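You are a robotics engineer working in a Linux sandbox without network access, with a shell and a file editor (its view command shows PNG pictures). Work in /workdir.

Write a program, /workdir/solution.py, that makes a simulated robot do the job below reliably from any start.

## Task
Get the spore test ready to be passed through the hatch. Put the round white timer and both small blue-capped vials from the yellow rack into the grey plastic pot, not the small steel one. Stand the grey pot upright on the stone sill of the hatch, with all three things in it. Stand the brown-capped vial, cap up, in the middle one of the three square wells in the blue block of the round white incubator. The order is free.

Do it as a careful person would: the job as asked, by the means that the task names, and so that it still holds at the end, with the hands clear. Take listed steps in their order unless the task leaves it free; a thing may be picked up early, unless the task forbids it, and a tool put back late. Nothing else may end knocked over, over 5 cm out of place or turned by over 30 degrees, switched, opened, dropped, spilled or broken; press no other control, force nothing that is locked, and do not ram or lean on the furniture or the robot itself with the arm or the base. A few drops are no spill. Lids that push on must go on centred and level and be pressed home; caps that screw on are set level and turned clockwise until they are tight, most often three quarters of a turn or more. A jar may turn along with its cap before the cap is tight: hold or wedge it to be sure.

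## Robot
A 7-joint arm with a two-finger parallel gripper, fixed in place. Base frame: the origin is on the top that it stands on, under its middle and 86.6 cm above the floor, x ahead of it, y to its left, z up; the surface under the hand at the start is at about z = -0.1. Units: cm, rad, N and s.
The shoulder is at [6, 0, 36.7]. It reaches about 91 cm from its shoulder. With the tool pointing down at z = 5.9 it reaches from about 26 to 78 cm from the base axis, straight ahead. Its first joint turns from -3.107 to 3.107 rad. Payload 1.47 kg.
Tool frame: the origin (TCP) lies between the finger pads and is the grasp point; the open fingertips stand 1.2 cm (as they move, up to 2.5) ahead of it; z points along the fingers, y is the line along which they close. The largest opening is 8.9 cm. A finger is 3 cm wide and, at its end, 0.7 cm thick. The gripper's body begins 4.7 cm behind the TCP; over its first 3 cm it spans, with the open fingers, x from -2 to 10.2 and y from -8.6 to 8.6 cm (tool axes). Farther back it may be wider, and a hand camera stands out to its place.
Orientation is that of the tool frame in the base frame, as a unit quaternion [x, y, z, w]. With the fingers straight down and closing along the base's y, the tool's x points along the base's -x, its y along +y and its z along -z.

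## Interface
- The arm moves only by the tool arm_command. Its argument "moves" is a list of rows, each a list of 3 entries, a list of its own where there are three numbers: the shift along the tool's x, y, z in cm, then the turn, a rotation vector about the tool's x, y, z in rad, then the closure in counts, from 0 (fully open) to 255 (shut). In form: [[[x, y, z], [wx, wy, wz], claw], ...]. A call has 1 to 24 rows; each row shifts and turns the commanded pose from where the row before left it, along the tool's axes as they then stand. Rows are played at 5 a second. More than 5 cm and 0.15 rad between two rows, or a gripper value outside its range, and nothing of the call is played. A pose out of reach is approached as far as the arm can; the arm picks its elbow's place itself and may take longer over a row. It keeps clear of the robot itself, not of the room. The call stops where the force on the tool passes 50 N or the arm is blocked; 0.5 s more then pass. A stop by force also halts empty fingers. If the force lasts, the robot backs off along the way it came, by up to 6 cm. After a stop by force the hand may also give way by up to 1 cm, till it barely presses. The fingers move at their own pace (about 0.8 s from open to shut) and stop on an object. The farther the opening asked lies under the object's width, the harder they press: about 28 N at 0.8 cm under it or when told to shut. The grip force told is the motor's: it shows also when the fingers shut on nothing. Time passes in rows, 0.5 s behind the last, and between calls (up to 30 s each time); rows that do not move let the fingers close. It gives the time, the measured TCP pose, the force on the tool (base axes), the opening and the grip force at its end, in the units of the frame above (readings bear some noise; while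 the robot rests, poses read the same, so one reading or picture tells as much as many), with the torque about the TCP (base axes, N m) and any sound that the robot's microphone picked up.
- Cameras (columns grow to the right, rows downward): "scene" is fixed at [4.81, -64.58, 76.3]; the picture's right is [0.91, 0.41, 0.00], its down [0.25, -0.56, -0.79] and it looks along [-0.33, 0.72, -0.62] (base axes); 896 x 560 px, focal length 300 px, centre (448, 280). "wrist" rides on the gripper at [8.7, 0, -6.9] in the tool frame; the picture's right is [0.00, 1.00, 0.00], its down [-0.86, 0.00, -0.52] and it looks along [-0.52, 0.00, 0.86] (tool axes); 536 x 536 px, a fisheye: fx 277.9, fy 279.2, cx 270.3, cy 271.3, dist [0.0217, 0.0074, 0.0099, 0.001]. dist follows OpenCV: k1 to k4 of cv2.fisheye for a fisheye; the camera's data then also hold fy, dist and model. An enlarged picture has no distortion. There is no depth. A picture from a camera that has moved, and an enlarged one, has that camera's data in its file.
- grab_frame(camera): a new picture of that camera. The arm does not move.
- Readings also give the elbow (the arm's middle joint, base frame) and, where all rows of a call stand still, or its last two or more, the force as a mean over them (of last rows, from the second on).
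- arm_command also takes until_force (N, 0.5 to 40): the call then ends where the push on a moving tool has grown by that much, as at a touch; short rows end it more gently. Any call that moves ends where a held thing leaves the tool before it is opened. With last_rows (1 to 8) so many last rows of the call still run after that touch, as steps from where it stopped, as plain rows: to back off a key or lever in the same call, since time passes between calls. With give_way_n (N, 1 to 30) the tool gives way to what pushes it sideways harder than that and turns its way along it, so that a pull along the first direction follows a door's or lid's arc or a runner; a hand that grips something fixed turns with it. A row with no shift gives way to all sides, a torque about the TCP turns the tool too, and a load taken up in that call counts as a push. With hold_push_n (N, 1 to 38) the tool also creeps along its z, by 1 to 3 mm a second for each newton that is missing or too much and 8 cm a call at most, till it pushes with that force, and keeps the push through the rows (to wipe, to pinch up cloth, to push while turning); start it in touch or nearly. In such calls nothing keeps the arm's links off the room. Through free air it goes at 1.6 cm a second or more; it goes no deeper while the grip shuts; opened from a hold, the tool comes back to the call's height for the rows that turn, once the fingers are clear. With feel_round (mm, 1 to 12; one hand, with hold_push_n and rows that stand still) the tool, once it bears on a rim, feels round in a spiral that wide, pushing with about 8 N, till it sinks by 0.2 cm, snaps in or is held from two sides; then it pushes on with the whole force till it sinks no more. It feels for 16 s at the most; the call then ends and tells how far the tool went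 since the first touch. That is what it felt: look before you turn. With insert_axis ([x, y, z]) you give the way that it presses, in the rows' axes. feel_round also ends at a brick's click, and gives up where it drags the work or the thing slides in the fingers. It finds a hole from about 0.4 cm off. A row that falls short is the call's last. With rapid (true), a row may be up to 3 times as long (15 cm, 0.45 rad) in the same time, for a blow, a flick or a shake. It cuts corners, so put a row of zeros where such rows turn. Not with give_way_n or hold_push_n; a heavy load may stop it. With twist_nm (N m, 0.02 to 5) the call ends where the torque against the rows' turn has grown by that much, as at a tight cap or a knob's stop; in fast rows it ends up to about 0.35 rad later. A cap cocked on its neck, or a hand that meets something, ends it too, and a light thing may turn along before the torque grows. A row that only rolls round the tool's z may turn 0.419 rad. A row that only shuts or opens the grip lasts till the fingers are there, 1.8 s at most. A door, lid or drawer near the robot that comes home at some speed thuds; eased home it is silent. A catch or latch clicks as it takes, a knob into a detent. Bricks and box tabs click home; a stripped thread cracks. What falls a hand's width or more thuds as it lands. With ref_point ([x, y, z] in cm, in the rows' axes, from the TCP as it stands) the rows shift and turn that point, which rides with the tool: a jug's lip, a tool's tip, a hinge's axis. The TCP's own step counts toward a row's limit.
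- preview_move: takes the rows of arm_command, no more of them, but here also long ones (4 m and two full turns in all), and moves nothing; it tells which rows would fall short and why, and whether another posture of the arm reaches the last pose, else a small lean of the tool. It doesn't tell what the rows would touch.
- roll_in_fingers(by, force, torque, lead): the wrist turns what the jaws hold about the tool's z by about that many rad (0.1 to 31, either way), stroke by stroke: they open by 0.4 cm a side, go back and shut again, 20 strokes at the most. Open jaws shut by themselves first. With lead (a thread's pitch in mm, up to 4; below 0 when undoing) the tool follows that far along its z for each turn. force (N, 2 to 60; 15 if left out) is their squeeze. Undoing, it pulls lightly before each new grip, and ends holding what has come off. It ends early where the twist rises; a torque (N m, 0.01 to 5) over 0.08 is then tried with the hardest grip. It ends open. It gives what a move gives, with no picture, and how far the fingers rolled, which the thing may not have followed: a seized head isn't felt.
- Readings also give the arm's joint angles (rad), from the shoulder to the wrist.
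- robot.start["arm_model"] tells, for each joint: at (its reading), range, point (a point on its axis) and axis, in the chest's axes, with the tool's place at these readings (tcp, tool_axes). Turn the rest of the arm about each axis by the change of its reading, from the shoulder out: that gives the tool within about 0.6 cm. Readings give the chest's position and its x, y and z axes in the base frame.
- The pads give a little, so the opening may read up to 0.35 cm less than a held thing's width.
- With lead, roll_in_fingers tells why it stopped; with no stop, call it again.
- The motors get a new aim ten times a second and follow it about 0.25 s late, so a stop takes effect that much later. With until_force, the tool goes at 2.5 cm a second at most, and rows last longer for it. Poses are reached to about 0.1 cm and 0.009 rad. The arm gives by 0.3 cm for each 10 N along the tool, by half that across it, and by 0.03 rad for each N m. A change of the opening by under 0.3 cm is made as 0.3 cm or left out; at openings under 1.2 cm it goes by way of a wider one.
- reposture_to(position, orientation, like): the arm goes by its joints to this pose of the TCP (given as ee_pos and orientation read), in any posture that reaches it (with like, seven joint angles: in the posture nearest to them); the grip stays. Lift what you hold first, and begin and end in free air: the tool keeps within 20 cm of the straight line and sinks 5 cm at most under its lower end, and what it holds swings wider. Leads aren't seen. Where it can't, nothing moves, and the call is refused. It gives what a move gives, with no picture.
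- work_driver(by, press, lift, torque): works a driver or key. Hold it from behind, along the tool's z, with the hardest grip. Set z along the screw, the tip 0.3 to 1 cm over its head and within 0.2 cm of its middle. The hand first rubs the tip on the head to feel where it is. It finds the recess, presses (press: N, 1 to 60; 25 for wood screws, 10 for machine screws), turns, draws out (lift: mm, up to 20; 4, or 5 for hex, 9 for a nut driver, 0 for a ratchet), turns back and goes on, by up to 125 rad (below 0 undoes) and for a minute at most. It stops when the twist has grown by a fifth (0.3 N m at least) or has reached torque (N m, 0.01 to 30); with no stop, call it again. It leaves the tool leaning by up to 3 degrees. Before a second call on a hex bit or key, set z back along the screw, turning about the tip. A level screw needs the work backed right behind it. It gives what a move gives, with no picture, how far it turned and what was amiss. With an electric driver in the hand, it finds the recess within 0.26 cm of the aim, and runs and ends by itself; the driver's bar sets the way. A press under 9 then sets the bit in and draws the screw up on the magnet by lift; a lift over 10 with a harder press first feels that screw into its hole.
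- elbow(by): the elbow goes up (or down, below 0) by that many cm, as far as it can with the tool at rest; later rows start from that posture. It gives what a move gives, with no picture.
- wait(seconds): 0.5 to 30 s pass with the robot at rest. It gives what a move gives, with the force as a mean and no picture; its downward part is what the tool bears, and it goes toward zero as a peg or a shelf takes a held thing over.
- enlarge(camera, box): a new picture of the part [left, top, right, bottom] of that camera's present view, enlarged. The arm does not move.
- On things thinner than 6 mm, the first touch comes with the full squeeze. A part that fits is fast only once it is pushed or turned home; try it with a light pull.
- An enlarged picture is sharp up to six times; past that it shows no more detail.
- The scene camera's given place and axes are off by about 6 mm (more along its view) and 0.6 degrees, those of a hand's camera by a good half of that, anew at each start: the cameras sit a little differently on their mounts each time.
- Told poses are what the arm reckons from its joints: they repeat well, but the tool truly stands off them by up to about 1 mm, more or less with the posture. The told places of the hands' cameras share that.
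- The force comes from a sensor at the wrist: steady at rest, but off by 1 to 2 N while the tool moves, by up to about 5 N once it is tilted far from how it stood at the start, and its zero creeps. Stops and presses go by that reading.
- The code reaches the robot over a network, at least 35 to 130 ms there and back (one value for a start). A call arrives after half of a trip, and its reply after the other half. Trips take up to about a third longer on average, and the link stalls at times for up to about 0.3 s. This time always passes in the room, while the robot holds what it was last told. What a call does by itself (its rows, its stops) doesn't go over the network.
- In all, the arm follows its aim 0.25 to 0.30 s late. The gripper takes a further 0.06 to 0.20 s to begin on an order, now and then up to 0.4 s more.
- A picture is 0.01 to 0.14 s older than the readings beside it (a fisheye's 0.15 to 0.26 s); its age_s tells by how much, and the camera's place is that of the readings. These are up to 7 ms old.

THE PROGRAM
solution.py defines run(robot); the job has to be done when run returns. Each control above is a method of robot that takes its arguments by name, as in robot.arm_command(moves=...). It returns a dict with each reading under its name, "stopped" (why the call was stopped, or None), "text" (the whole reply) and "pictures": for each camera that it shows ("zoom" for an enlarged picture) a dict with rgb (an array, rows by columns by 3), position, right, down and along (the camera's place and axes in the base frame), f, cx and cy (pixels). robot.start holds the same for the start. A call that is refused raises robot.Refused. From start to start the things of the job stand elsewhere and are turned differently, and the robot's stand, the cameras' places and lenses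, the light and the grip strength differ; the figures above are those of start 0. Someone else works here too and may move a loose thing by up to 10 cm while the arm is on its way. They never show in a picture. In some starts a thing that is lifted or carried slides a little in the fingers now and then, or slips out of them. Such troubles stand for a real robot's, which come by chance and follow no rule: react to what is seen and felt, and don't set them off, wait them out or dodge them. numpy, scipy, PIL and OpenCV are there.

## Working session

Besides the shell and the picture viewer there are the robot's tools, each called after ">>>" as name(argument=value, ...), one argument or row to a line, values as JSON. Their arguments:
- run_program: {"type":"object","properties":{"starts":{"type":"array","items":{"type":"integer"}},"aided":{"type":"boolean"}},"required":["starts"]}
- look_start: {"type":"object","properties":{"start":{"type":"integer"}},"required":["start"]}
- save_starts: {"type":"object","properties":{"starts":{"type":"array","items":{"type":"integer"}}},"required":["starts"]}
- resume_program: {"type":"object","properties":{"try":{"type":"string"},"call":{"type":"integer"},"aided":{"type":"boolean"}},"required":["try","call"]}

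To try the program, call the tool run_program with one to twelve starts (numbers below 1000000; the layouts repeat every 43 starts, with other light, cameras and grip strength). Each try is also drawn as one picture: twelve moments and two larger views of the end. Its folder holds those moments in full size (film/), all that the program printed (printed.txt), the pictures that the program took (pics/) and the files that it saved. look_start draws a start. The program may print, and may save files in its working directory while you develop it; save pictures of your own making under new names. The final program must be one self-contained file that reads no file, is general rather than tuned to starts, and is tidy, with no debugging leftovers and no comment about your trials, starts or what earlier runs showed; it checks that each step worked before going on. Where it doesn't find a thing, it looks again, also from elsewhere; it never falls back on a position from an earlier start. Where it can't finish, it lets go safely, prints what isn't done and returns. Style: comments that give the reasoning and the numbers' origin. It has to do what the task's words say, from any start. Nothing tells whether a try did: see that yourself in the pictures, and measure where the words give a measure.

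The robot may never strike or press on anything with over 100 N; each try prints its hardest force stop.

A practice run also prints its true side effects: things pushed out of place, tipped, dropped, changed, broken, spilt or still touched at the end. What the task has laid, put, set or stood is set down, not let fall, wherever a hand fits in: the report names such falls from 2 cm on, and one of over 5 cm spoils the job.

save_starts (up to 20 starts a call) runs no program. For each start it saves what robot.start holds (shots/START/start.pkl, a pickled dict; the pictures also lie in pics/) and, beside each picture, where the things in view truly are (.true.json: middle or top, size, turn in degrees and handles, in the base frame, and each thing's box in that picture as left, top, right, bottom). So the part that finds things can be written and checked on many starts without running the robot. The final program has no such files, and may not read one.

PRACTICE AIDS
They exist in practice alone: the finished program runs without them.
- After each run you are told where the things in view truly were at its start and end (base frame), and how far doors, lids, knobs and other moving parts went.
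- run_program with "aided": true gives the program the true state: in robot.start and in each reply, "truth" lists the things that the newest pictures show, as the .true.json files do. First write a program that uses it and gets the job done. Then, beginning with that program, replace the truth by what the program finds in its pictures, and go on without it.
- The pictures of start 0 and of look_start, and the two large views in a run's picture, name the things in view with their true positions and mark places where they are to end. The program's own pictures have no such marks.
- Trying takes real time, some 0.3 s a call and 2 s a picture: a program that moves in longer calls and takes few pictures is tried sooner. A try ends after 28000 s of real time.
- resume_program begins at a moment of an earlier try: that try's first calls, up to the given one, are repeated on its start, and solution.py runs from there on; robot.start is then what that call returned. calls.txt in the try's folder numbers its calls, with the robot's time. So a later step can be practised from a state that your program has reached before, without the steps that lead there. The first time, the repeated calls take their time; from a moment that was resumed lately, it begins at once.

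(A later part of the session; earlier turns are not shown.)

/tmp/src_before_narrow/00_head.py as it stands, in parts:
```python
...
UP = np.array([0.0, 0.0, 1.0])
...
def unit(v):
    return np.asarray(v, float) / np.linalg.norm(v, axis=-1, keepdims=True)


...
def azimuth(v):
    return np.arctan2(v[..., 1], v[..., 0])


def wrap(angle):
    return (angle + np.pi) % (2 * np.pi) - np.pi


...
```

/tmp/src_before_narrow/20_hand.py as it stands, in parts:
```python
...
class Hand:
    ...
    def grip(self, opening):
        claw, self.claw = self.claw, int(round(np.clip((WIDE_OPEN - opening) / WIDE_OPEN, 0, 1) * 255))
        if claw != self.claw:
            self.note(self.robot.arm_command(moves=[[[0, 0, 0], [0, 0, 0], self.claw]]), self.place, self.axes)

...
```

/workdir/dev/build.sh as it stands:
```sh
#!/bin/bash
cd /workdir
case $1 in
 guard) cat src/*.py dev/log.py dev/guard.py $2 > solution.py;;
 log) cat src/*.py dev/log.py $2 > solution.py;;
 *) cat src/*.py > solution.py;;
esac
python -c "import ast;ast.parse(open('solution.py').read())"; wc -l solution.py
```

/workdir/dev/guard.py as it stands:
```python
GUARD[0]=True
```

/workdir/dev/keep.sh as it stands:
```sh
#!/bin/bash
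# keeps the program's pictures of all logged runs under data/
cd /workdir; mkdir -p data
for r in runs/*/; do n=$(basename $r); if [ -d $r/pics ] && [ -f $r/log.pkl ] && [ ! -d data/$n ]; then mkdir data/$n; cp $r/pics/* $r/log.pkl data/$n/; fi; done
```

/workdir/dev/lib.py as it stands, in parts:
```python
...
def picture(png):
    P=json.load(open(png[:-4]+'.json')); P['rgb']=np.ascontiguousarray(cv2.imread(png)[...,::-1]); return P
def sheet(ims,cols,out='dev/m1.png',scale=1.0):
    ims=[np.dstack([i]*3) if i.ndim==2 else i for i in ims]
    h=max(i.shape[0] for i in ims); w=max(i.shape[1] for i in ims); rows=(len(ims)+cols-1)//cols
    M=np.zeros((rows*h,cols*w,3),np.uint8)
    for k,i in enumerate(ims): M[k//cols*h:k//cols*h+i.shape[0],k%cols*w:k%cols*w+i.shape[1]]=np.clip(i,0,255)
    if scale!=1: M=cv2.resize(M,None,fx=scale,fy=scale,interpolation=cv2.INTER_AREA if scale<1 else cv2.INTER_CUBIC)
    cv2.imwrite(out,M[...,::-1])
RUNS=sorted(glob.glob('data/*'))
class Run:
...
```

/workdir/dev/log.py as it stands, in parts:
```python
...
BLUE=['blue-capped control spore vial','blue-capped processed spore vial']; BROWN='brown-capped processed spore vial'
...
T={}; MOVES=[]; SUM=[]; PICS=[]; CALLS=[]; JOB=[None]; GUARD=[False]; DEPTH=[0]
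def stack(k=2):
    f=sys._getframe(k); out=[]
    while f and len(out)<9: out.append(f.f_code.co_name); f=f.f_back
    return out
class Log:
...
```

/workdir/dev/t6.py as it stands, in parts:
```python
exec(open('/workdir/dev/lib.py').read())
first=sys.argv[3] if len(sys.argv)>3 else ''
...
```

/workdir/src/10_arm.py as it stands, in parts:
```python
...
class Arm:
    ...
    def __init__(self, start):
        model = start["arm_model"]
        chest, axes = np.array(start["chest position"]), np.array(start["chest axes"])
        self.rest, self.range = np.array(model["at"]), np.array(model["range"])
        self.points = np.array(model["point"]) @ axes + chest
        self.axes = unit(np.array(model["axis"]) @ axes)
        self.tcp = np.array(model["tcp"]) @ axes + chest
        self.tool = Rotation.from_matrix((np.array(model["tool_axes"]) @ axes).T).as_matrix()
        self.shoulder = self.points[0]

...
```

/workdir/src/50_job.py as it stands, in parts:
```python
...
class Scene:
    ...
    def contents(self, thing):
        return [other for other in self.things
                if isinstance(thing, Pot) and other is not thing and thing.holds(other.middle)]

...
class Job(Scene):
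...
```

View /workdir/dev/m1.png

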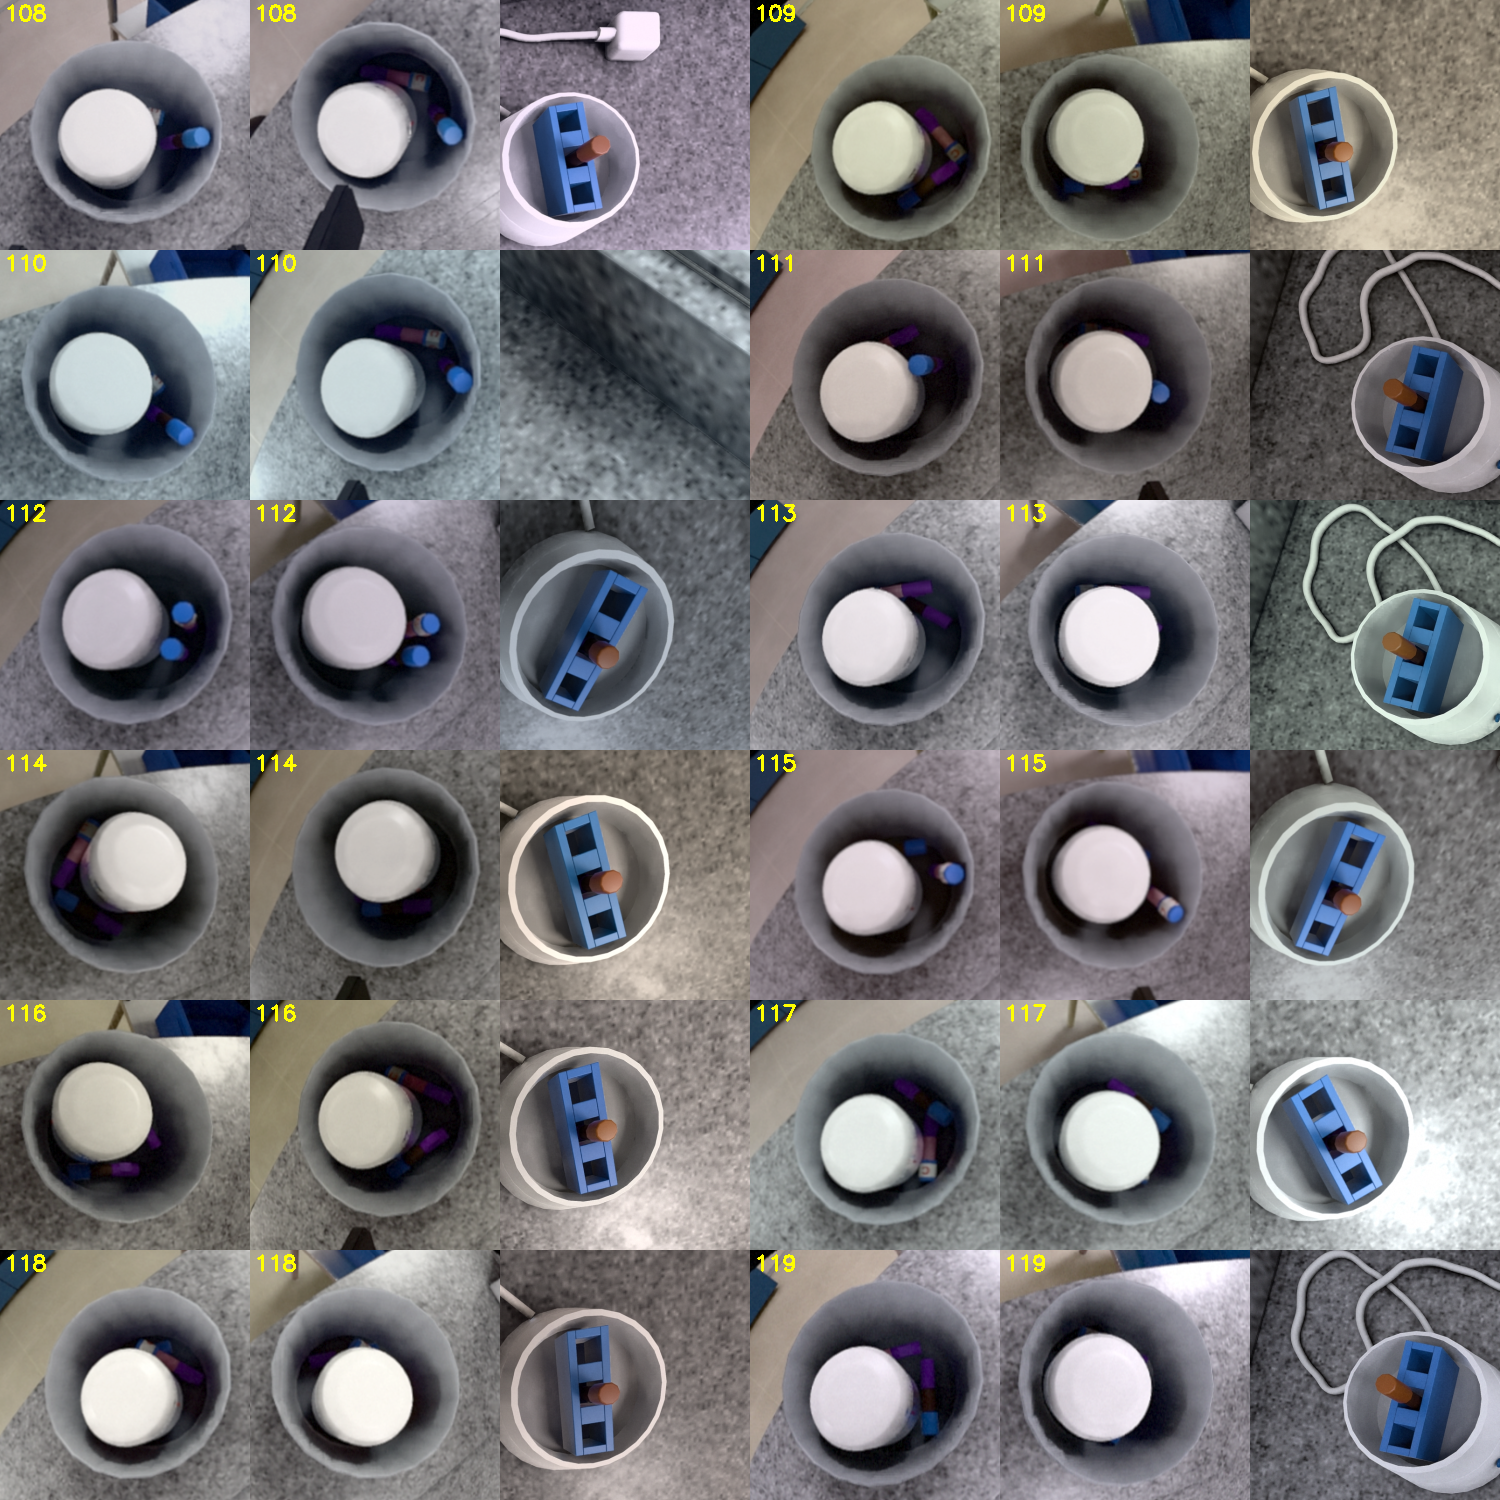

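View /workdir/runs/034_start117/film.png

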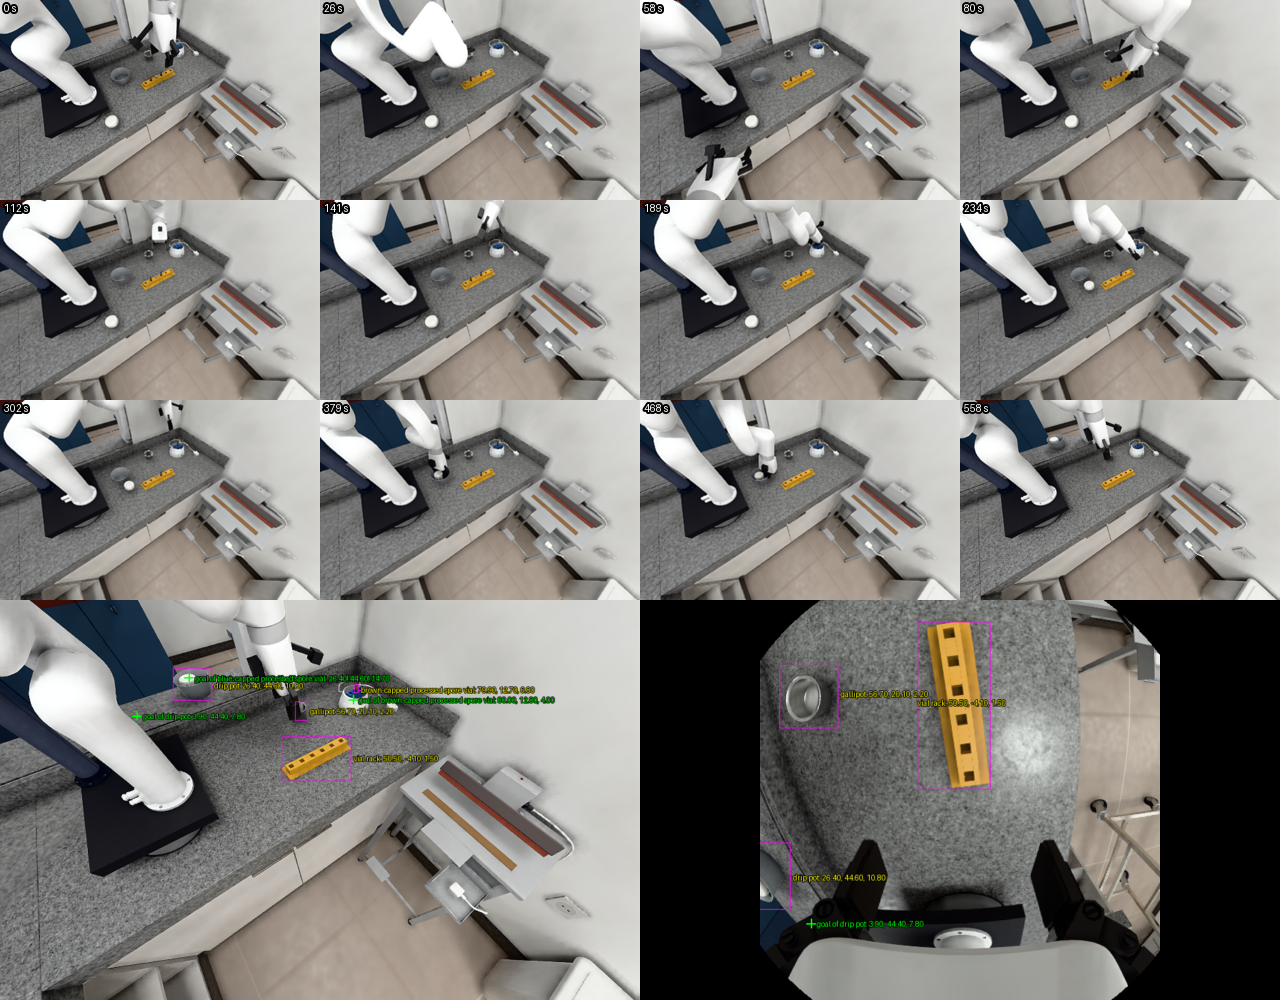

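View /workdir/runs/034_start111/film.png

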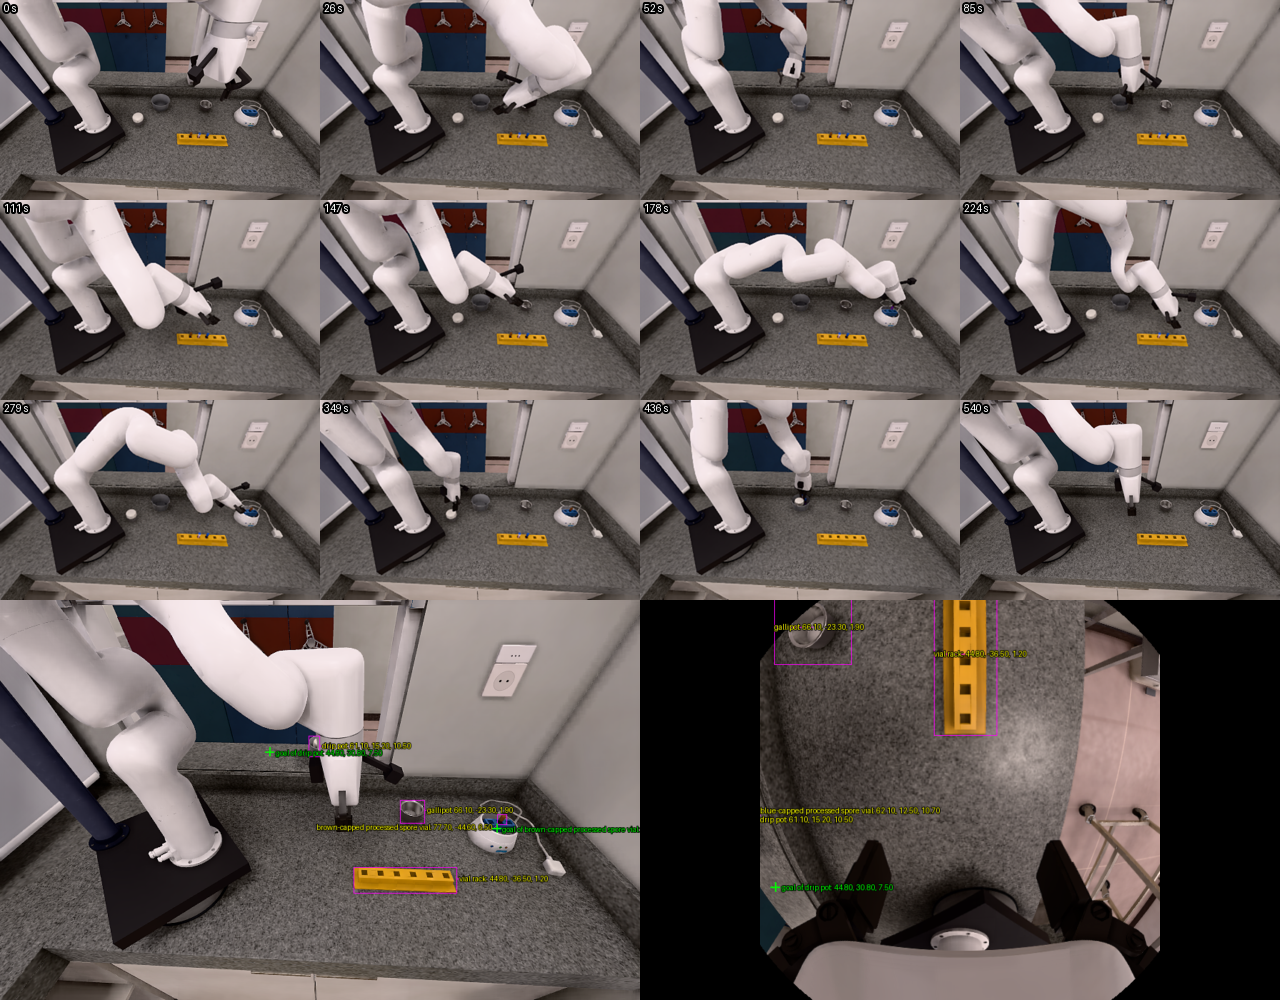

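```bash
cd /workdir && cat > /tmp/q.py <<'E'
exec(open('/workdir/dev/lib.py').read())
ims=[]
for d,fs in (('117',['272_zoom','280_wrist','288_zoom','303_wrist','311_zoom','315_wrist']),('111',['140_wrist'])):
    for f in fs:
        P=picture(f'runs/034_start{d}/pics/{f}.png'); im=P['rgb']
        if 'wrist' in f and d=='117': im=im[170:490,110:430]
        im=cv2.resize(im,(400,400),interpolation=cv2.INTER_CUBIC); im=np.uint8(255*(im/255.)**0.75)
        cv2.putText(im,d+' '+f,(4,20),0,0.6,(255,255,0),2); ims.append(im); print(d,f,np.array(P['position']))
sheet(ims,4,'dev/m2.png')
E
python /tmp/q.py;  awk '{printf "%s:%s:%s ", $1,$2,substr($4,1,3)}' runs/034_start111/calls.txt | cut -c1290-1600
```

```text
117 272_zoom [54.92 -3.97 17.87]
117 280_wrist [29.35 14.1  25.61]
117 288_zoom [29.5  13.95 24.15]
117 303_wrist [41.18  9.79 22.02]
117 311_zoom [40.92  9.93 19.99]
117 315_wrist [40.5  10.06 18.33]
111 140_wrist [35.93 -7.72 16.41]
85.8:arm 106:188.4:arm 107:190.9:arm 108:191.9:arm 109:194.1:arm 110:195.2:wai 111:195.2:enl 112:197.8:arm 113:200.9:rep 114:201.9:wai 115:202.0:gra 116:203.1:arm 117:205.8:arm 118:208.4:arm 119:210.6:rep 120:212.4:arm 121:213.4:wai 122:213.5:gra 123:217.3:rep 124:218.3:wai 125:218.4:gra 126:221.0:rep 127:223.
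```

View /workdir/dev/m2.png

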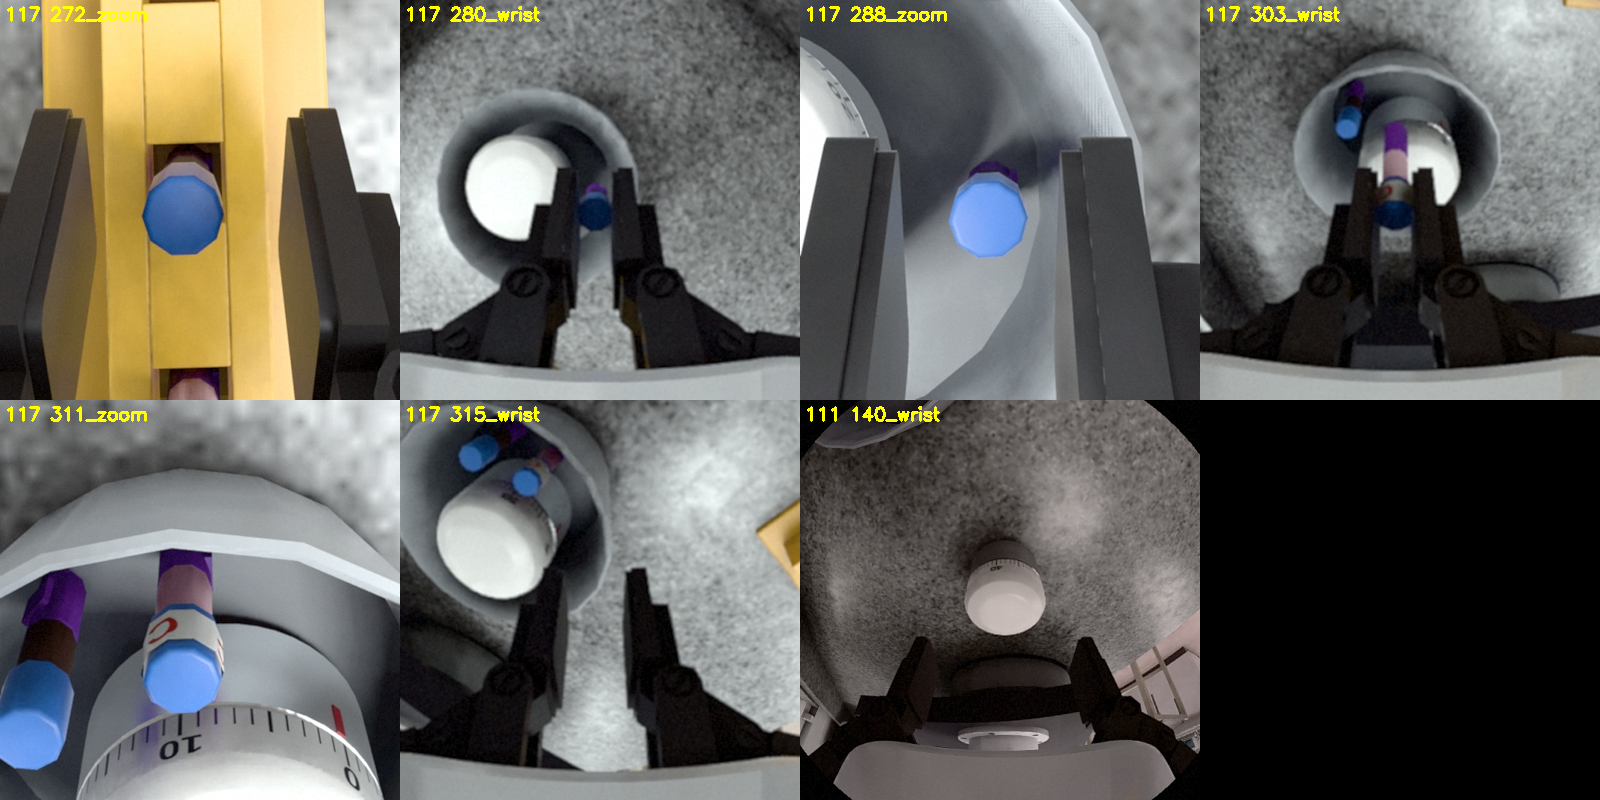

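```bash
cd /workdir && sed -n 266,290p runs/034_start117/calls.txt | tr '\n' ';'; cat > /tmp/q.py <<'E'
exec(open('/workdir/dev/lib.py').read())
R=Run('data/032_start20')
ms=[m for m in R.moves if 'ee_pos' in m and 302<=m['n']<=316]
for m in ms: print(m['n'],m['clock'],m['name'][:7],np.array(m['ee_pos']),'open',m['opening'],'F',m['ft_force'],len(m['args'].get('moves',[])))
print([ (k,v) for k,v in R.calls[-1]['truth'].items() if 'blue' in k or 'drip' in k])
E
python /tmp/q.py; sed -n 90,140p dev/log.py
cat > solution.py <<'E'
def run(robot):
    for r in (robot.start, robot.grab_frame(camera="wrist")):
        print(r.get("clock"), r.get("ee_pos"), r.get("opening"))
        for t in r.get("truth") or []:
            if any(w in t["name"] for w in ("blue", "drip", "timer")): print("  ", t["name"][:20], t["centre"], t.get("tilt"))
E
```

```text
266 456.4 s wait;267 456.4 s enlarge;268 458.3 s arm_command;269 460.6 s reposture_to;270 461.6 s wait;271 461.7 s grab_frame;272 462.7 s arm_command;273 465.9 s arm_command;274 466.9 s wait;275 467.0 s grab_frame;276 468.4 s arm_command;277 469.2 s arm_command;278 471.0 s arm_command;279 472.9 s reposture_to;280 474.2 s reposture_to;281 475.0 s arm_command;282 476.4 s arm_command;283 479.4 s arm_command;284 480.6 s arm_command;285 482.8 s arm_command;286 483.8 s wait;287 483.8 s grab_frame;288 486.3 s reposture_to;289 487.9 s reposture_to;290 489.2 s arm_command;303 565.2 arm_com [38.61 -8.69 11.32] open 2.01 F [-0.8, -0.7, 0.2] 1
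304 568.2 arm_com [38.02 -7.64  5.42] open 2.01 F [-0.8, -0.6, 0.2] 12
305 569.4 wait [38.02 -7.65  5.44] open 2.01 F [-0.8, -0.9, 0.1] 0
307 571.0 arm_com [38.01 -7.66  5.4 ] open 0.3 F [-0.8, -1.0, 0.1] 1
308 571.9 arm_com [37.95 -7.63  6.02] open 0.3 F [-1.3, -0.7, -2.9] 1
309 573.8 arm_com [37.92 -7.7  12.06] open 0.3 F [-0.5, -0.6, -3.1] 6
310 575.2 repostu [44.17 -4.55 18.37] open 0.3 F [-0.3, -0.7, -2.6] 0
311 576.8 repostu [54.8   5.55 15.36] open 0.3 F [-0.3, -0.9, -3.1] 0
312 577.6 arm_com [54.77  5.51 15.36] open 0.3 F [-0.3, -0.6, -2.9] 1
313 579.1 arm_com [54.8   5.51 14.38] open 0.3 F [-0.4, -0.8, -2.7] 4
314 582.3 arm_com [54.79  5.5  13.2 ] open 0.3 F [0.0, -0.5, -1.8] 19
315 583.6 arm_com [54.8   5.5  13.21] open 2.01 F [0.2, -0.9, 0.6] 1
316 585.8 arm_com [54.48  4.4  19.09] open 2.01 F [-0.3, -0.4, 0.2] 8
[('drip pot', {'name': 'drip pot', 'centre': [55.7, 11.0, 10.5], 'size': [12.4, 12.4, 6.1], 'yaw': 7.0, 'tilt': 0, 'foot_top_z': [7.5, 13.5], 'n': 364}), ('blue-capped control spore vial', {'name': 'blue-capped control spore vial', 'centre': [56.9, 8.9, 8.4], 'size': [1.2, 1.2, 5.6], 'yaw': -40.0, 'tilt': 88, 'foot_top_z': [7.5, 9.3], 'n': 364}), ('blue-capped processed spore vial', {'name': 'blue-capped processed spore vial', 'centre': [55.2, 8.3, 9.2], 'size': [1.2, 1.2, 5.6], 'yaw': 135.0, 'tilt': 105, 'foot_top_z': [7.6, 10.7], 'n': 364})]
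    def view(s,picture,screens):
        v=view0(s,picture,screens); v.index=len(PICS); J=JOB[0]
        PICS.append(dict(n=J.robot.n,stack=stack(),opening=J.hand.opening,pose=J.hand.measured(),screens=list(screens),held=J.held and (J.held.name,J.grip.foot,J.grip.axis),truth=dict(T),clock=J.robot.clock))
        return v
    Job.take,Eyes.view,Job.let_go=take,view,let_go
wrap_job()
def run(robot):
    t=time.process_time(); L=Log(robot); J=JOB[0]=Job(L)
    try: J.work()
    finally:
        pickle.dump(dict(moves=MOVES,pics=PICS,calls=CALLS,fix=J.eyes.fix,hatch=ser(J.hatch)),open('log.pkl','wb')); print(*SUM,'end t',L.clock,'calls',L.n,'pics',len(PICS),'cpu %.0f'%(time.process_time()-t))
```

>>> resume_program(
  try="034_start117",
  call=278,
  aided=true,
)

```text
start 117: the program ran to its end; ended at 473 s after 1 calls; force stops 0; side effects: drip pot is still touched; picture: runs/035_start117/film.png
truly, at the start (base frame, cm): kitchen timer middle [11.9, -18.7, 1.7], turned -80.0 degrees; drip pot middle [28.7, 9.5, 3.0], turned 20.0 degrees; blue-capped control spore vial middle [48.4, -4.2, 3.4], turned 2.0 degrees; blue-capped processed spore vial middle [52.6, -4.1, 3.4], turned 2.0 degrees; hatch sill top [3.9, 44.4, 7.8], turned 2.0 degrees; brown-capped processed spore vial middle [44.2, -4.3, 3.4], turned 2.0 degrees; vial rack middle [50.5, -4.1, 1.5], turned 2.0 degrees; dial middle [11.9, -18.7, 4.8], turned to 0.0 degrees (shut 0.0, open 355.0)
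truly, at the end (base frame, cm): kitchen timer middle [20.8, -6.6, 3.1], turned -81.0 degrees; drip pot middle [29.3, 9.3, 8.4], turned 23.0 degrees; blue-capped control spore vial middle [28.6, 8.6, 6.2], turned -59.0 degrees; blue-capped processed spore vial middle [31.4, 10.5, 6.4], turned -133.0 degrees; hatch sill top [3.9, 44.4, 7.8], turned 2.0 degrees; brown-capped processed spore vial middle [79.9, 12.8, 6.8], turned 16.0 degrees; incubator middle well top [80.0, 12.8, 4.0], turned 2.0 degrees; dial middle [17.8, -7.1, 3.1], turned to 0.0 degrees (shut 0.0, open 355.0); vial rack middle [50.5, -4.1, 1.5], turned 2.0 degrees; gallipot middle [56.7, 20.1, 2.2], turned 2.0 degrees
truly, parts that move: dial turns from 0 (shut) to 355 (open) degrees: 0 at the start, 0 to 0 on the way, 0 at the end; sealer jaw turns from 0 (shut) to 36 (open) degrees: 36 at the start, 36 to 36 on the way, 36 at the end
473.3 [32.79, 5.63, 12.51] 0.76
   kitchen timer [20.8, -6.6, 3.1] 90
   drip pot [29.2, 9.3, 8.5] 11
   blue-capped control  [28.5, 8.7, 6.4] 92
   blue-capped processe [31.3, 10.6, 6.5] 77
None None None
   kitchen timer [20.8, -6.6, 3.1] 90
   drip pot [29.3, 9.3, 8.4] 13
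   blue-capped control  [28.6, 8.6, 6.2] 93
   blue-capped processe [31.4, 10.5, 6.4] 76
```

```bash
cd /workdir && cp solution.py /tmp/peek.py && cp /tmp/final_v2.py solution.py
```

```text
(no output)
```

```bash
cd /workdir && cat > dev/tilt.py <<'E'

# ---- development: tilt of the pot and the vials through the carry
def install_tilt():
    get0,shelve0,take0=Log.__getattr__,Job.shelve,Job.take; ON=[]; OUT=[]
    def get(s,n):
        f=get0(s,n)
        def g(**k):
            r=f(**k)
            if ON and 'ee_pos' in r:
                w=[('%d'%T[x]['tilt'] if x in T and T[x].get('n')==s.n else '?') for x in ['drip pot']+BLUE]
                who=[x for x in stack(1) if x in ('grip','swing','lower','let_go','take','put')][:1]
                OUT.append('%s:%s'%(who[0][:2] if who else '',','.join(w)))
            return r
        return g
    def take(s,thing,grip,way):
        if isinstance(thing,Pot):
            ON.append(1); g=azimuth(way.stops[1]-thing.foot)
            OUT.append('call %d axis %s at %s'%(s.robot.n,grip.axis,[int(np.degrees(wrap(azimuth(x.foot-thing.foot)-g))) for x in s.contents(thing)]))
        take0(s,thing,grip,way)
    def shelve(s,pot):
        try: shelve0(s,pot)
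        finally: ON.clear(); print(*OUT); OUT.clear()
        if STOP: s.survey=lambda: None
    Log.__getattr__,Job.shelve,Job.take=get,shelve,take
STOP=True
install_tilt()
E
dev/build.sh log dev/tilt.py
```

```text
1857 solution.py
```

>>> run_program(
  starts=[117,97,100,109,113,116],
  aided=true,
)

```text
start 117: the program ran to its end; ended at 486 s after 288 calls; force stops 0; side effects: none; picture: runs/036_start117/film.png
truly, at the start (base frame, cm): kitchen timer middle [11.9, -18.7, 1.7], turned -80.0 degrees; drip pot middle [28.7, 9.5, 3.0], turned 20.0 degrees; blue-capped control spore vial middle [48.4, -4.2, 3.4], turned 2.0 degrees; blue-capped processed spore vial middle [52.6, -4.1, 3.4], turned 2.0 degrees; hatch sill top [3.9, 44.4, 7.8], turned 2.0 degrees; brown-capped processed spore vial middle [44.2, -4.3, 3.4], turned 2.0 degrees; vial rack middle [50.5, -4.1, 1.5], turned 2.0 degrees; dial middle [11.9, -18.7, 4.8], turned to 0.0 degrees (shut 0.0, open 355.0)
truly, at the end (base frame, cm): kitchen timer middle [24.6, 43.9, 9.9], turned -3.0 degrees; drip pot middle [26.0, 44.1, 10.8], turned -4.0 degrees; blue-capped control spore vial middle [29.2, 44.4, 8.8], turned 2.0 degrees; blue-capped processed spore vial middle [27.3, 46.5, 9.8], turned 34.0 degrees; hatch sill top [3.9, 44.4, 7.8], turned 2.0 degrees; brown-capped processed spore vial middle [79.9, 12.7, 6.8], turned 17.0 degrees; incubator middle well top [80.0, 12.8, 4.0], turned 2.0 degrees; vial rack middle [50.5, -4.1, 1.5], turned 2.0 degrees; gallipot middle [56.7, 20.1, 2.2], turned 2.0 degrees
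truly, parts that move: dial turns from 0 (shut) to 355 (open) degrees: 0 at the start, 0 to 0.1 on the way, 0.1 at the end; sealer jaw turns from 0 (shut) to 36 (open) degrees: 36 at the start, 36 to 36 on the way, 36 at the end
   [arm_command] call 118 t=210.7 stopped in row 6: the held thing left the tool; th [-0.2, 0.3, -0.9] []
Looking again: lifting the timer failed (stopped in row 6: the held thing left the tool; the commanded pose is now the measured one).
call 262 axis [ 0.   -0.21 -0.98] at [-118, 79, 39] gr:0,0,0 sw:0,0,0 ta:0,0,0 ta:0,0,0 ta:0,0,0 ta:0,0,0 gr:0,3,12 ta:0,2,12 ta:0,0,12 sw:1,88,55 sw:1,88,65 pu:1,88,65 lo:1,88,65 lo:1,88,64 gr:0,88,65 le:0,88,65 :0,88,65
R41 R42 R43 R44 brown 1.24 dz-0.15; dz6.60; timer 6.12 dz0.29; blue- 1.24 dz0.14; blue- 1.24 dz0.63; grey  0.84 dz-0.03; end t 485.8 calls 284 pics 65 cpu 65

start 97: the program ran to its end; ended at 335 s after 193 calls; force stops 0; side effects: none; picture: runs/036_start97/film.png
truly, at the start (base frame, cm): kitchen timer middle [23.9, -26.4, 0.8], turned -36.0 degrees; drip pot middle [33.7, -16.4, 2.1], turned 166.0 degrees; blue-capped control spore vial middle [37.0, -42.1, 2.5], turned -43.0 degrees; blue-capped processed spore vial middle [40.1, -44.9, 2.5], turned -43.0 degrees; hatch sill top [39.4, 23.8, 6.9], turned -43.0 degrees; brown-capped processed spore vial middle [34.0, -39.2, 2.5], turned -43.0 degrees; incubator middle well top [71.5, -52.1, 3.1], turned -43.0 degrees; dial middle [23.9, -26.4, 3.9], turned to 0.0 degrees (shut 0.0, open 355.0); vial rack middle [38.6, -43.5, 0.6], turned -43.0 degrees; gallipot middle [60.0, -30.6, 1.3], turned -43.0 degrees
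truly, at the end (base frame, cm): kitchen timer middle [56.3, 8.5, 9.0], turned -92.0 degrees; drip pot middle [55.7, 7.5, 9.9], turned 84.0 degrees; blue-capped control spore vial middle [55.9, 4.3, 10.1], turned -62.0 degrees; blue-capped processed spore vial middle [53.7, 5.0, 10.1], turned -113.0 degrees; hatch sill top [39.4, 23.8, 6.9], turned -43.0 degrees; brown-capped processed spore vial middle [71.4, -52.1, 5.9], turned -26.0 degrees; incubator middle well top [71.5, -52.1, 3.1], turned -43.0 degrees; vial rack middle [38.6, -43.5, 0.6], turned -43.0 degrees; gallipot middle [60.0, -30.6, 1.3], turned -43.0 degrees
truly, parts that move: dial turns from 0 (shut) to 355 (open) degrees: 0 at the start, 0 to 0.2 on the way, 0.2 at the end; sealer jaw turns from 0 (shut) to 36 (open) degrees: 36 at the start, 36 to 36 on the way, 36 at the end
   POSTURE off 43 [-0.6  0.   0.6 -0.  -0.  -0.   0. ]
   ! kitchen timer moved 1.0 t=314.9 call 181 [33.5, -15.6, 1.2] 0
call 172 axis [ 0.   -0.21 -0.98] at [-119, 79, 40] gr:0,0,0 sw:0,0,0 ta:0,0,0 ta:0,0,0 ta:0,0,0 ta:0,0,0 gr:0,2,3 ta:2,2,3 ta:2,2,2 sw:2,2,2 sw:2,2,2 pu:2,2,2 lo:2,2,2 lo:0,0,0 gr:0,0,0 le:0,0,0 :0,0,0
brown 1.16 dz-0.05; timer 6.15 dz0.22; blue- 1.16 dz0.16; blue- 1.25 dz0.60; grey  0.49 dz-0.07; end t 334.7 calls 193 pics 41 cpu 45

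start 100: the program ran to its end; ended at 320 s after 192 calls; force stops 0; side effects: none; picture: runs/036_start100/film.png
truly, at the start (base frame, cm): kitchen timer middle [20.9, -5.3, 1.0], turned 163.0 degrees; drip pot middle [49.1, -7.1, 2.3], turned -130.0 degrees; blue-capped control spore vial middle [39.3, -35.4, 2.6], turned -39.0 degrees; blue-capped processed spore vial middle [42.6, -38.1, 2.6], turned -39.0 degrees; hatch sill top [37.8, 30.4, 7.0], turned -39.0 degrees; brown-capped processed spore vial middle [36.1, -32.8, 2.6], turned -39.0 degrees; incubator middle well top [74.3, -43.4, 3.2], turned -39.0 degrees; vial rack middle [41.0, -36.7, 0.7], turned -39.0 degrees; dial middle [20.9, -5.3, 4.0], turned to 0.0 degrees (shut 0.0, open 355.0); gallipot middle [61.6, -22.6, 1.5], turned -39.0 degrees
truly, at the end (base frame, cm): kitchen timer middle [53.9, 17.1, 9.2], turned 136.0 degrees; drip pot middle [54.8, 16.0, 10.1], turned -142.0 degrees; blue-capped control spore vial middle [57.8, 16.4, 8.0], turned 1.0 degrees; blue-capped processed spore vial middle [57.1, 15.6, 8.7], turned -33.0 degrees; hatch sill top [37.8, 30.4, 7.0], turned -39.0 degrees; brown-capped processed spore vial middle [74.2, -43.4, 6.0], turned -24.0 degrees; incubator middle well top [74.3, -43.4, 3.2], turned -39.0 degrees; vial rack middle [41.0, -36.7, 0.7], turned -39.0 degrees; gallipot middle [61.6, -22.6, 1.5], turned -39.0 degrees
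truly, parts that move: dial turns from 0 (shut) to 355 (open) degrees: 0 at the start, 0 to 0 on the way, 0 at the end
call 170 axis [ 0.   -0.21 -0.98] at [-119, 80, 40] gr:0,0,0 sw:0,0,0 ta:0,0,0 ta:0,0,0 ta:0,0,0 ta:0,0,0 gr:0,81,14 ta:0,89,14 ta:0,88,73 sw:0,88,73 sw:0,88,74 pu:0,88,74 lo:0,88,74 lo:0,88,74 gr:0,88,74 le:0,88,74 :0,88,74
brown 1.24 dz-0.11; timer 6.20 dz0.20; blue- 1.24 dz0.03; blue- 1.24 dz0.57; grey  0.84 dz-0.07; end t 319.9 calls 192 pics 41 cpu 42

start 109: the program ran to its end; ended at 340 s after 189 calls; force stops 0; side effects: none; picture: runs/036_start109/film.png
truly, at the start (base frame, cm): kitchen timer middle [25.5, -15.8, 0.8], turned 119.0 degrees; drip pot middle [41.7, -8.6, 2.1], turned -60.0 degrees; blue-capped control spore vial middle [30.6, -40.0, 2.5], turned -45.0 degrees; blue-capped processed spore vial middle [33.6, -43.0, 2.5], turned -45.0 degrees; hatch sill top [36.1, 25.7, 6.9], turned -45.0 degrees; brown-capped processed spore vial middle [27.7, -37.0, 2.5], turned -45.0 degrees; incubator middle well top [64.5, -51.6, 3.1], turned -45.0 degrees; dial middle [25.5, -15.8, 3.9], turned to 0.0 degrees (shut 0.0, open 355.0); gallipot middle [54.1, -29.6, 1.3], turned -45.0 degrees; vial rack middle [32.1, -41.5, 0.6], turned -45.0 degrees
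truly, at the end (base frame, cm): kitchen timer middle [51.1, 11.4, 9.0], turned 83.0 degrees; drip pot middle [51.3, 10.0, 9.9], turned -53.0 degrees; blue-capped control spore vial middle [54.4, 9.1, 7.8], turned -12.0 degrees; blue-capped processed spore vial middle [52.1, 7.9, 8.4], turned 143.0 degrees; hatch sill top [36.1, 25.7, 6.9], turned -45.0 degrees; brown-capped processed spore vial middle [64.4, -51.6, 5.9], turned -27.0 degrees; incubator middle well top [64.5, -51.6, 3.1], turned -45.0 degrees; vial rack middle [32.1, -41.5, 0.6], turned -45.0 degrees; gallipot middle [54.1, -29.6, 1.3], turned -45.0 degrees
truly, parts that move: dial turns from 0 (shut) to 355 (open) degrees: 0 at the start, 0 to 0 on the way, 0 at the end; sealer jaw turns from 0 (shut) to 36 (open) degrees: 36 at the start, 36 to 36 on the way, 36 at the end
call 168 axis [ 0.   -0.21 -0.98] at [-101, 94, 55] gr:0,0,0 sw:0,0,0 ta:0,0,0 ta:0,0,0 ta:0,0,0 ta:0,0,0 gr:0,13,4 ta:1,13,13 ta:0,89,77 sw:0,89,77 sw:1,89,77 pu:1,89,77 lo:1,89,77 lo:0,88,77 gr:0,88,77 le:0,88,77 :0,88,77
brown 1.20 dz-0.19; timer 6.20 dz0.31; blue- 1.20 dz0.16; blue- 1.20 dz0.64; grey  0.36 dz-0.17; end t 340.1 calls 189 pics 41 cpu 40

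start 113: the program ran to its end; ended at 337 s after 193 calls; force stops 0; side effects: none; picture: runs/036_start113/film.png
truly, at the start (base frame, cm): kitchen timer middle [18.9, -16.8, 1.5], turned -147.0 degrees; drip pot middle [52.1, -19.2, 2.8], turned -130.0 degrees; blue-capped control spore vial middle [36.5, -44.2, 3.2], turned -44.0 degrees; blue-capped processed spore vial middle [39.6, -47.1, 3.2], turned -44.0 degrees; hatch sill top [40.3, 21.6, 7.6], turned -44.0 degrees; brown-capped processed spore vial middle [33.5, -41.2, 3.2], turned -44.0 degrees; incubator middle well top [70.7, -54.9, 3.8], turned -44.0 degrees; dial middle [18.9, -16.8, 4.6], turned to 0.0 degrees (shut 0.0, open 355.0); vial rack middle [38.0, -45.6, 1.3], turned -44.0 degrees; gallipot middle [59.7, -33.2, 2.0], turned -44.0 degrees
truly, at the end (base frame, cm): kitchen timer middle [55.1, 7.2, 9.7], turned -158.0 degrees; drip pot middle [55.5, 5.9, 10.6], turned -113.0 degrees; blue-capped control spore vial middle [58.3, 4.8, 8.6], turned -23.0 degrees; blue-capped processed spore vial middle [54.2, 1.9, 10.8], turned -66.0 degrees; hatch sill top [40.3, 21.6, 7.6], turned -44.0 degrees; brown-capped processed spore vial middle [70.6, -54.9, 6.6], turned -25.0 degrees; incubator middle well top [70.7, -54.9, 3.8], turned -44.0 degrees; vial rack middle [38.0, -45.6, 1.3], turned -44.0 degrees; gallipot middle [59.7, -33.2, 2.0], turned -44.0 degrees
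truly, parts that move: dial turns from 0 (shut) to 355 (open) degrees: 0 at the start, 0 to 0.2 on the way, 0.2 at the end; sealer jaw turns from 0 (shut) to 36 (open) degrees: 36 at the start, 36 to 36 on the way, 36 at the end
call 172 axis [ 0.   -0.21 -0.98] at [-118, 78, 40] gr:0,0,0 sw:0,0,0 ta:0,0,0 ta:0,0,0 ta:0,0,0 ta:0,0,0 gr:1,3,5 ta:0,7,1 ta:1,88,20 sw:1,88,23 sw:1,88,23 pu:1,88,22 lo:1,88,22 lo:1,88,22 gr:0,88,20 le:0,88,22 :0,88,22
brown 1.16 dz-0.09; timer 6.20 dz0.30; blue- 1.20 dz0.18; blue- 1.20 dz0.67; grey  0.28 dz-0.20; end t 337.0 calls 193 pics 41 cpu 45

start 116: the program ran to its end; ended at 322 s after 192 calls; force stops 0; side effects: none; picture: runs/036_start116/film.png
truly, at the start (base frame, cm): kitchen timer middle [6.2, -25.1, 1.3], turned -149.0 degrees; drip pot middle [47.4, -7.1, 2.6], turned -63.0 degrees; blue-capped control spore vial middle [34.3, -36.0, 3.0], turned -45.0 degrees; blue-capped processed spore vial middle [37.3, -39.0, 3.0], turned -45.0 degrees; hatch sill top [39.5, 29.7, 7.4], turned -45.0 degrees; brown-capped processed spore vial middle [31.4, -33.0, 3.0], turned -45.0 degrees; incubator middle well top [68.3, -47.5, 3.6], turned -45.0 degrees; vial rack middle [35.8, -37.5, 1.1], turned -45.0 degrees; dial middle [6.2, -25.1, 4.4], turned to 0.0 degrees (shut 0.0, open 355.0)
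truly, at the end (base frame, cm): kitchen timer middle [54.9, 15.6, 9.5], turned -140.0 degrees; drip pot middle [54.8, 14.1, 10.4], turned -55.0 degrees; blue-capped control spore vial middle [52.5, 12.5, 8.3], turned 31.0 degrees; blue-capped processed spore vial middle [56.7, 12.2, 8.3], turned -41.0 degrees; hatch sill top [39.5, 29.7, 7.4], turned -45.0 degrees; brown-capped processed spore vial middle [68.3, -47.4, 6.4], turned -45.0 degrees; incubator middle well top [68.3, -47.5, 3.6], turned -45.0 degrees; vial rack middle [35.8, -37.5, 1.1], turned -45.0 degrees; gallipot middle [57.8, -25.5, 1.8], turned -45.0 degrees
truly, parts that move: dial turns from 0 (shut) to 355 (open) degrees: 0 at the start, 0 to 1.7 on the way, 0.9 at the end; sealer jaw turns from 0 (shut) to 36 (open) degrees: 36 at the start, 36 to 36 on the way, 36 at the end
call 171 axis [ 0.   -0.21 -0.98] at [-100, 95, 44] gr:0,0,0 sw:0,0,0 ta:0,0,0 ta:0,0,0 ta:0,0,0 ta:0,0,0 gr:0,23,88 ta:1,23,87 ta:1,23,87 sw:1,23,87 sw:1,23,87 pu:1,23,87 lo:1,23,87 lo:0,24,88 gr:0,16,88 le:0,88,88 :0,88,88
brown 1.23 dz-0.06; timer 6.16 dz0.27; blue- 1.20 dz0.10; blue- 1.20 dz0.65; grey  0.45 dz-0.08; end t 321.9 calls 192 pics 41 cpu 41
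```

```bash
cd /workdir && dev/keep.sh; cp /tmp/final_v2.py solution.py; cat src/10_arm.py | sed -n 1,75p
```

```text
# ---------------------------------------------------------------------------- the arm's shape

CAMERA = np.array([8.7, 0.0, -6.9])                     # the hand camera, in the tool's frame


def fingertip(opening):
    """How far the fingertips stand ahead of the TCP: 1.2 open, 2.5 shut, on 5.5 cm cranks."""
    return np.sqrt(5.5 ** 2 - (opening / 2 - 0.9) ** 2) - 3.0


def hand_balls(opening):
    """The hand as rows of (x, y, z, radius, room wanted round it), in the tool's frame.  What the
    robot's data don't tell of its shape is measured in the cameras' pictures of it."""
    balls = []
    # A finger is 3 cm wide; it is 0.7 thick at its end and thickens toward the knuckle.
    for back, thick in ((0, 0.7), (1.2, 0.7), (2.4, 1.1), (3.5, 1.6), (4.6, 2.6), (6.0, 4.1)):
        for x, y, side in itertools.product((-1.5, 0, 1.5), (0, thick), (-1, 1)):
            balls.append((x, side * (opening / 2 + y), fingertip(opening) - back, 0, 0.5))
    for y in (-3.2, 0, 3.2):
        balls += [(0, y, -6.7, 2.1, 1.0), (0, 0.6 * y, -10.5, 3.3, 1.5)]           # body
    balls += [(0, y, -7.0, 1.5, 1.0) for y in (-opening / 2 - 2.7, opening / 2 + 2.7)]  # knuckles
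    balls += [(8.7, 0, -7.0, 2.4, 1.5), (6.2, 0, -10.5, 1.2, 1.5),                 # camera, strut
              (-4.2, 0, -11.5, 2.4, 1.5)]                                          # box at the back
    return np.array(balls, float)


class Arm:
    """Kinematics, for many postures at once, from the model that the robot gives."""

    def __init__(self, start):
        model = start["arm_model"]
        chest, axes = np.array(start["chest position"]), np.array(start["chest axes"])
        self.rest, self.range = np.array(model["at"]), np.array(model["range"])
        self.points = np.array(model["point"]) @ axes + chest
        self.axes = unit(np.array(model["axis"]) @ axes)
        self.tcp = np.array(model["tcp"]) @ axes + chest
        self.tool = Rotation.from_matrix((np.array(model["tool_axes"]) @ axes).T).as_matrix()
        self.shoulder = self.points[0]

    def forward(self, q):
        """TCP, tool axes, and a point and the axis of every joint, for postures q (n, 7)."""
        axes, shift = np.tile(np.eye(3), (len(q), 1, 1)), np.zeros((len(q), 3))
        points, lines = [], []
        for point, axis, angle in zip(self.points, self.axes, (q - self.rest).T):
            points.append(axes @ point + shift)
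            lines.append(axes @ axis)
            axes = axes @ turn(np.outer(angle, axis))
            shift = points[-1] - axes @ point
        return axes @ self.tcp + shift, axes @ self.tool, np.stack(points, 1), np.stack(lines, 1)

    def solve(self, place, axes, seed=None):
        """Postures with the elbow up for these poses, and whether each is comfortably reached."""
        if seed is None:
            bearing = azimuth(place - self.shoulder)
            seed = np.tile([0, 0.3, 0, 2.3, 0, 0.5, 0], (len(place), 1))
            seed[:, 0] = bearing
            seed[:, 6] = wrap(bearing - azimuth(np.cross(UP, axes[:, :, 1])))
        q = seed.copy()
        # The spare freedom goes to keeping joints 3 and 5 near zero: the arm stays in one
        # upright plane, and its elbow away from the hatch.
        pull = np.array([0, 0, 1.0, 0, 0.1, 0, 0])
        for _ in range(30):
            tcp, tool, points, lines = self.forward(q)
            twist = Rotation.from_matrix(axes @ tool.transpose(0, 2, 1)).as_rotvec()
            miss = np.hstack([place - tcp, 20 * twist])         # 20 cm weigh as much as a radian
            jacobian = np.concatenate([np.cross(lines, tcp[:, None] - points), 20 * lines], 2)
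            step = np.linalg.solve(jacobian @ jacobian.transpose(0, 2, 1) + np.diag(pull + 0.3),
                                   jacobian @ miss[..., None] - (pull * q)[..., None])[..., 0]
            size = np.abs(step).max(1, keepdims=True)
            if size.max() < 2e-3:
                break
            q = np.clip(q + step * 0.4 / np.maximum(size, 0.4), *self.range.T)
        spare = np.minimum(q - self.range[:, 0], self.range[:, 1] - q).min(1)
```

```bash
cd /workdir && cat > /tmp/q.py <<'E'
exec(open('/workdir/dev/lib.py').read())
rows=[]
for d in RUNS:
    if os.path.basename(d)<'021': continue
    R=Run(d); cs=[c for c in R.calls if c['name']=='find_near' and c['args'][0][1]=='Pot' and 'shelve' in c['stack']]
    if len(cs)<3 or not R.moves: continue
    a,b=cs[-2],cs[-1]
    if 'take' not in a['stack'] or 'take' in b['stack']: continue
    M={m['n']:m for m in R.moves if 'ee_pos' in m}
    out=[]
    for c,m in ((a,M[a['n']-1]),(b,M[b['n']-3])):
        ax=Rotation.from_quat(m['orientation']).as_matrix(); t=c['truth']['drip pot']
        o=unit(ax[:,1]*[1,1,0]); rel=np.array(m['ee_pos'])-t['centre']; o*=np.sign(o@rel); s=np.cross(UP,o)
        out.append([rel@o,rel@s,m['ee_pos'][2]-t['foot_top_z'][0],np.degrees(wrap(azimuth(o)-np.radians(t['yaw'])))])
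    rows.append([*out[0],*out[1],M[a['n']+1]['opening']])
rows=np.array(rows); print(len(rows)); print(np.median(rows,0),rows.std(0))
for n in (12,14,16,18,20,24,28,32): print(n,'%.2f %.0f'%(abs(np.exp(1j*n*np.radians(rows[:,7])).mean()),np.degrees(np.angle(np.exp(1j*n*np.radians(rows[:,7])).mean()))),end='; ')
print(); print(np.c_[rows[:,:3],rows[:,4:7]-rows[:,:3],rows[:,3],rows[:,7]-rows[:,3],rows[:,8]][-26:])
E
python /tmp/q.py
```

```text
Traceback (most recent call last):
  File "/tmp/q.py", line 12, in <module>
    ax=Rotation.from_quat(m['orientation']).as_matrix(); t=c['truth']['drip pot']
                                                           ~~~~~~~~~~^^^^^^^^^^^^
KeyError: 'drip pot'
```

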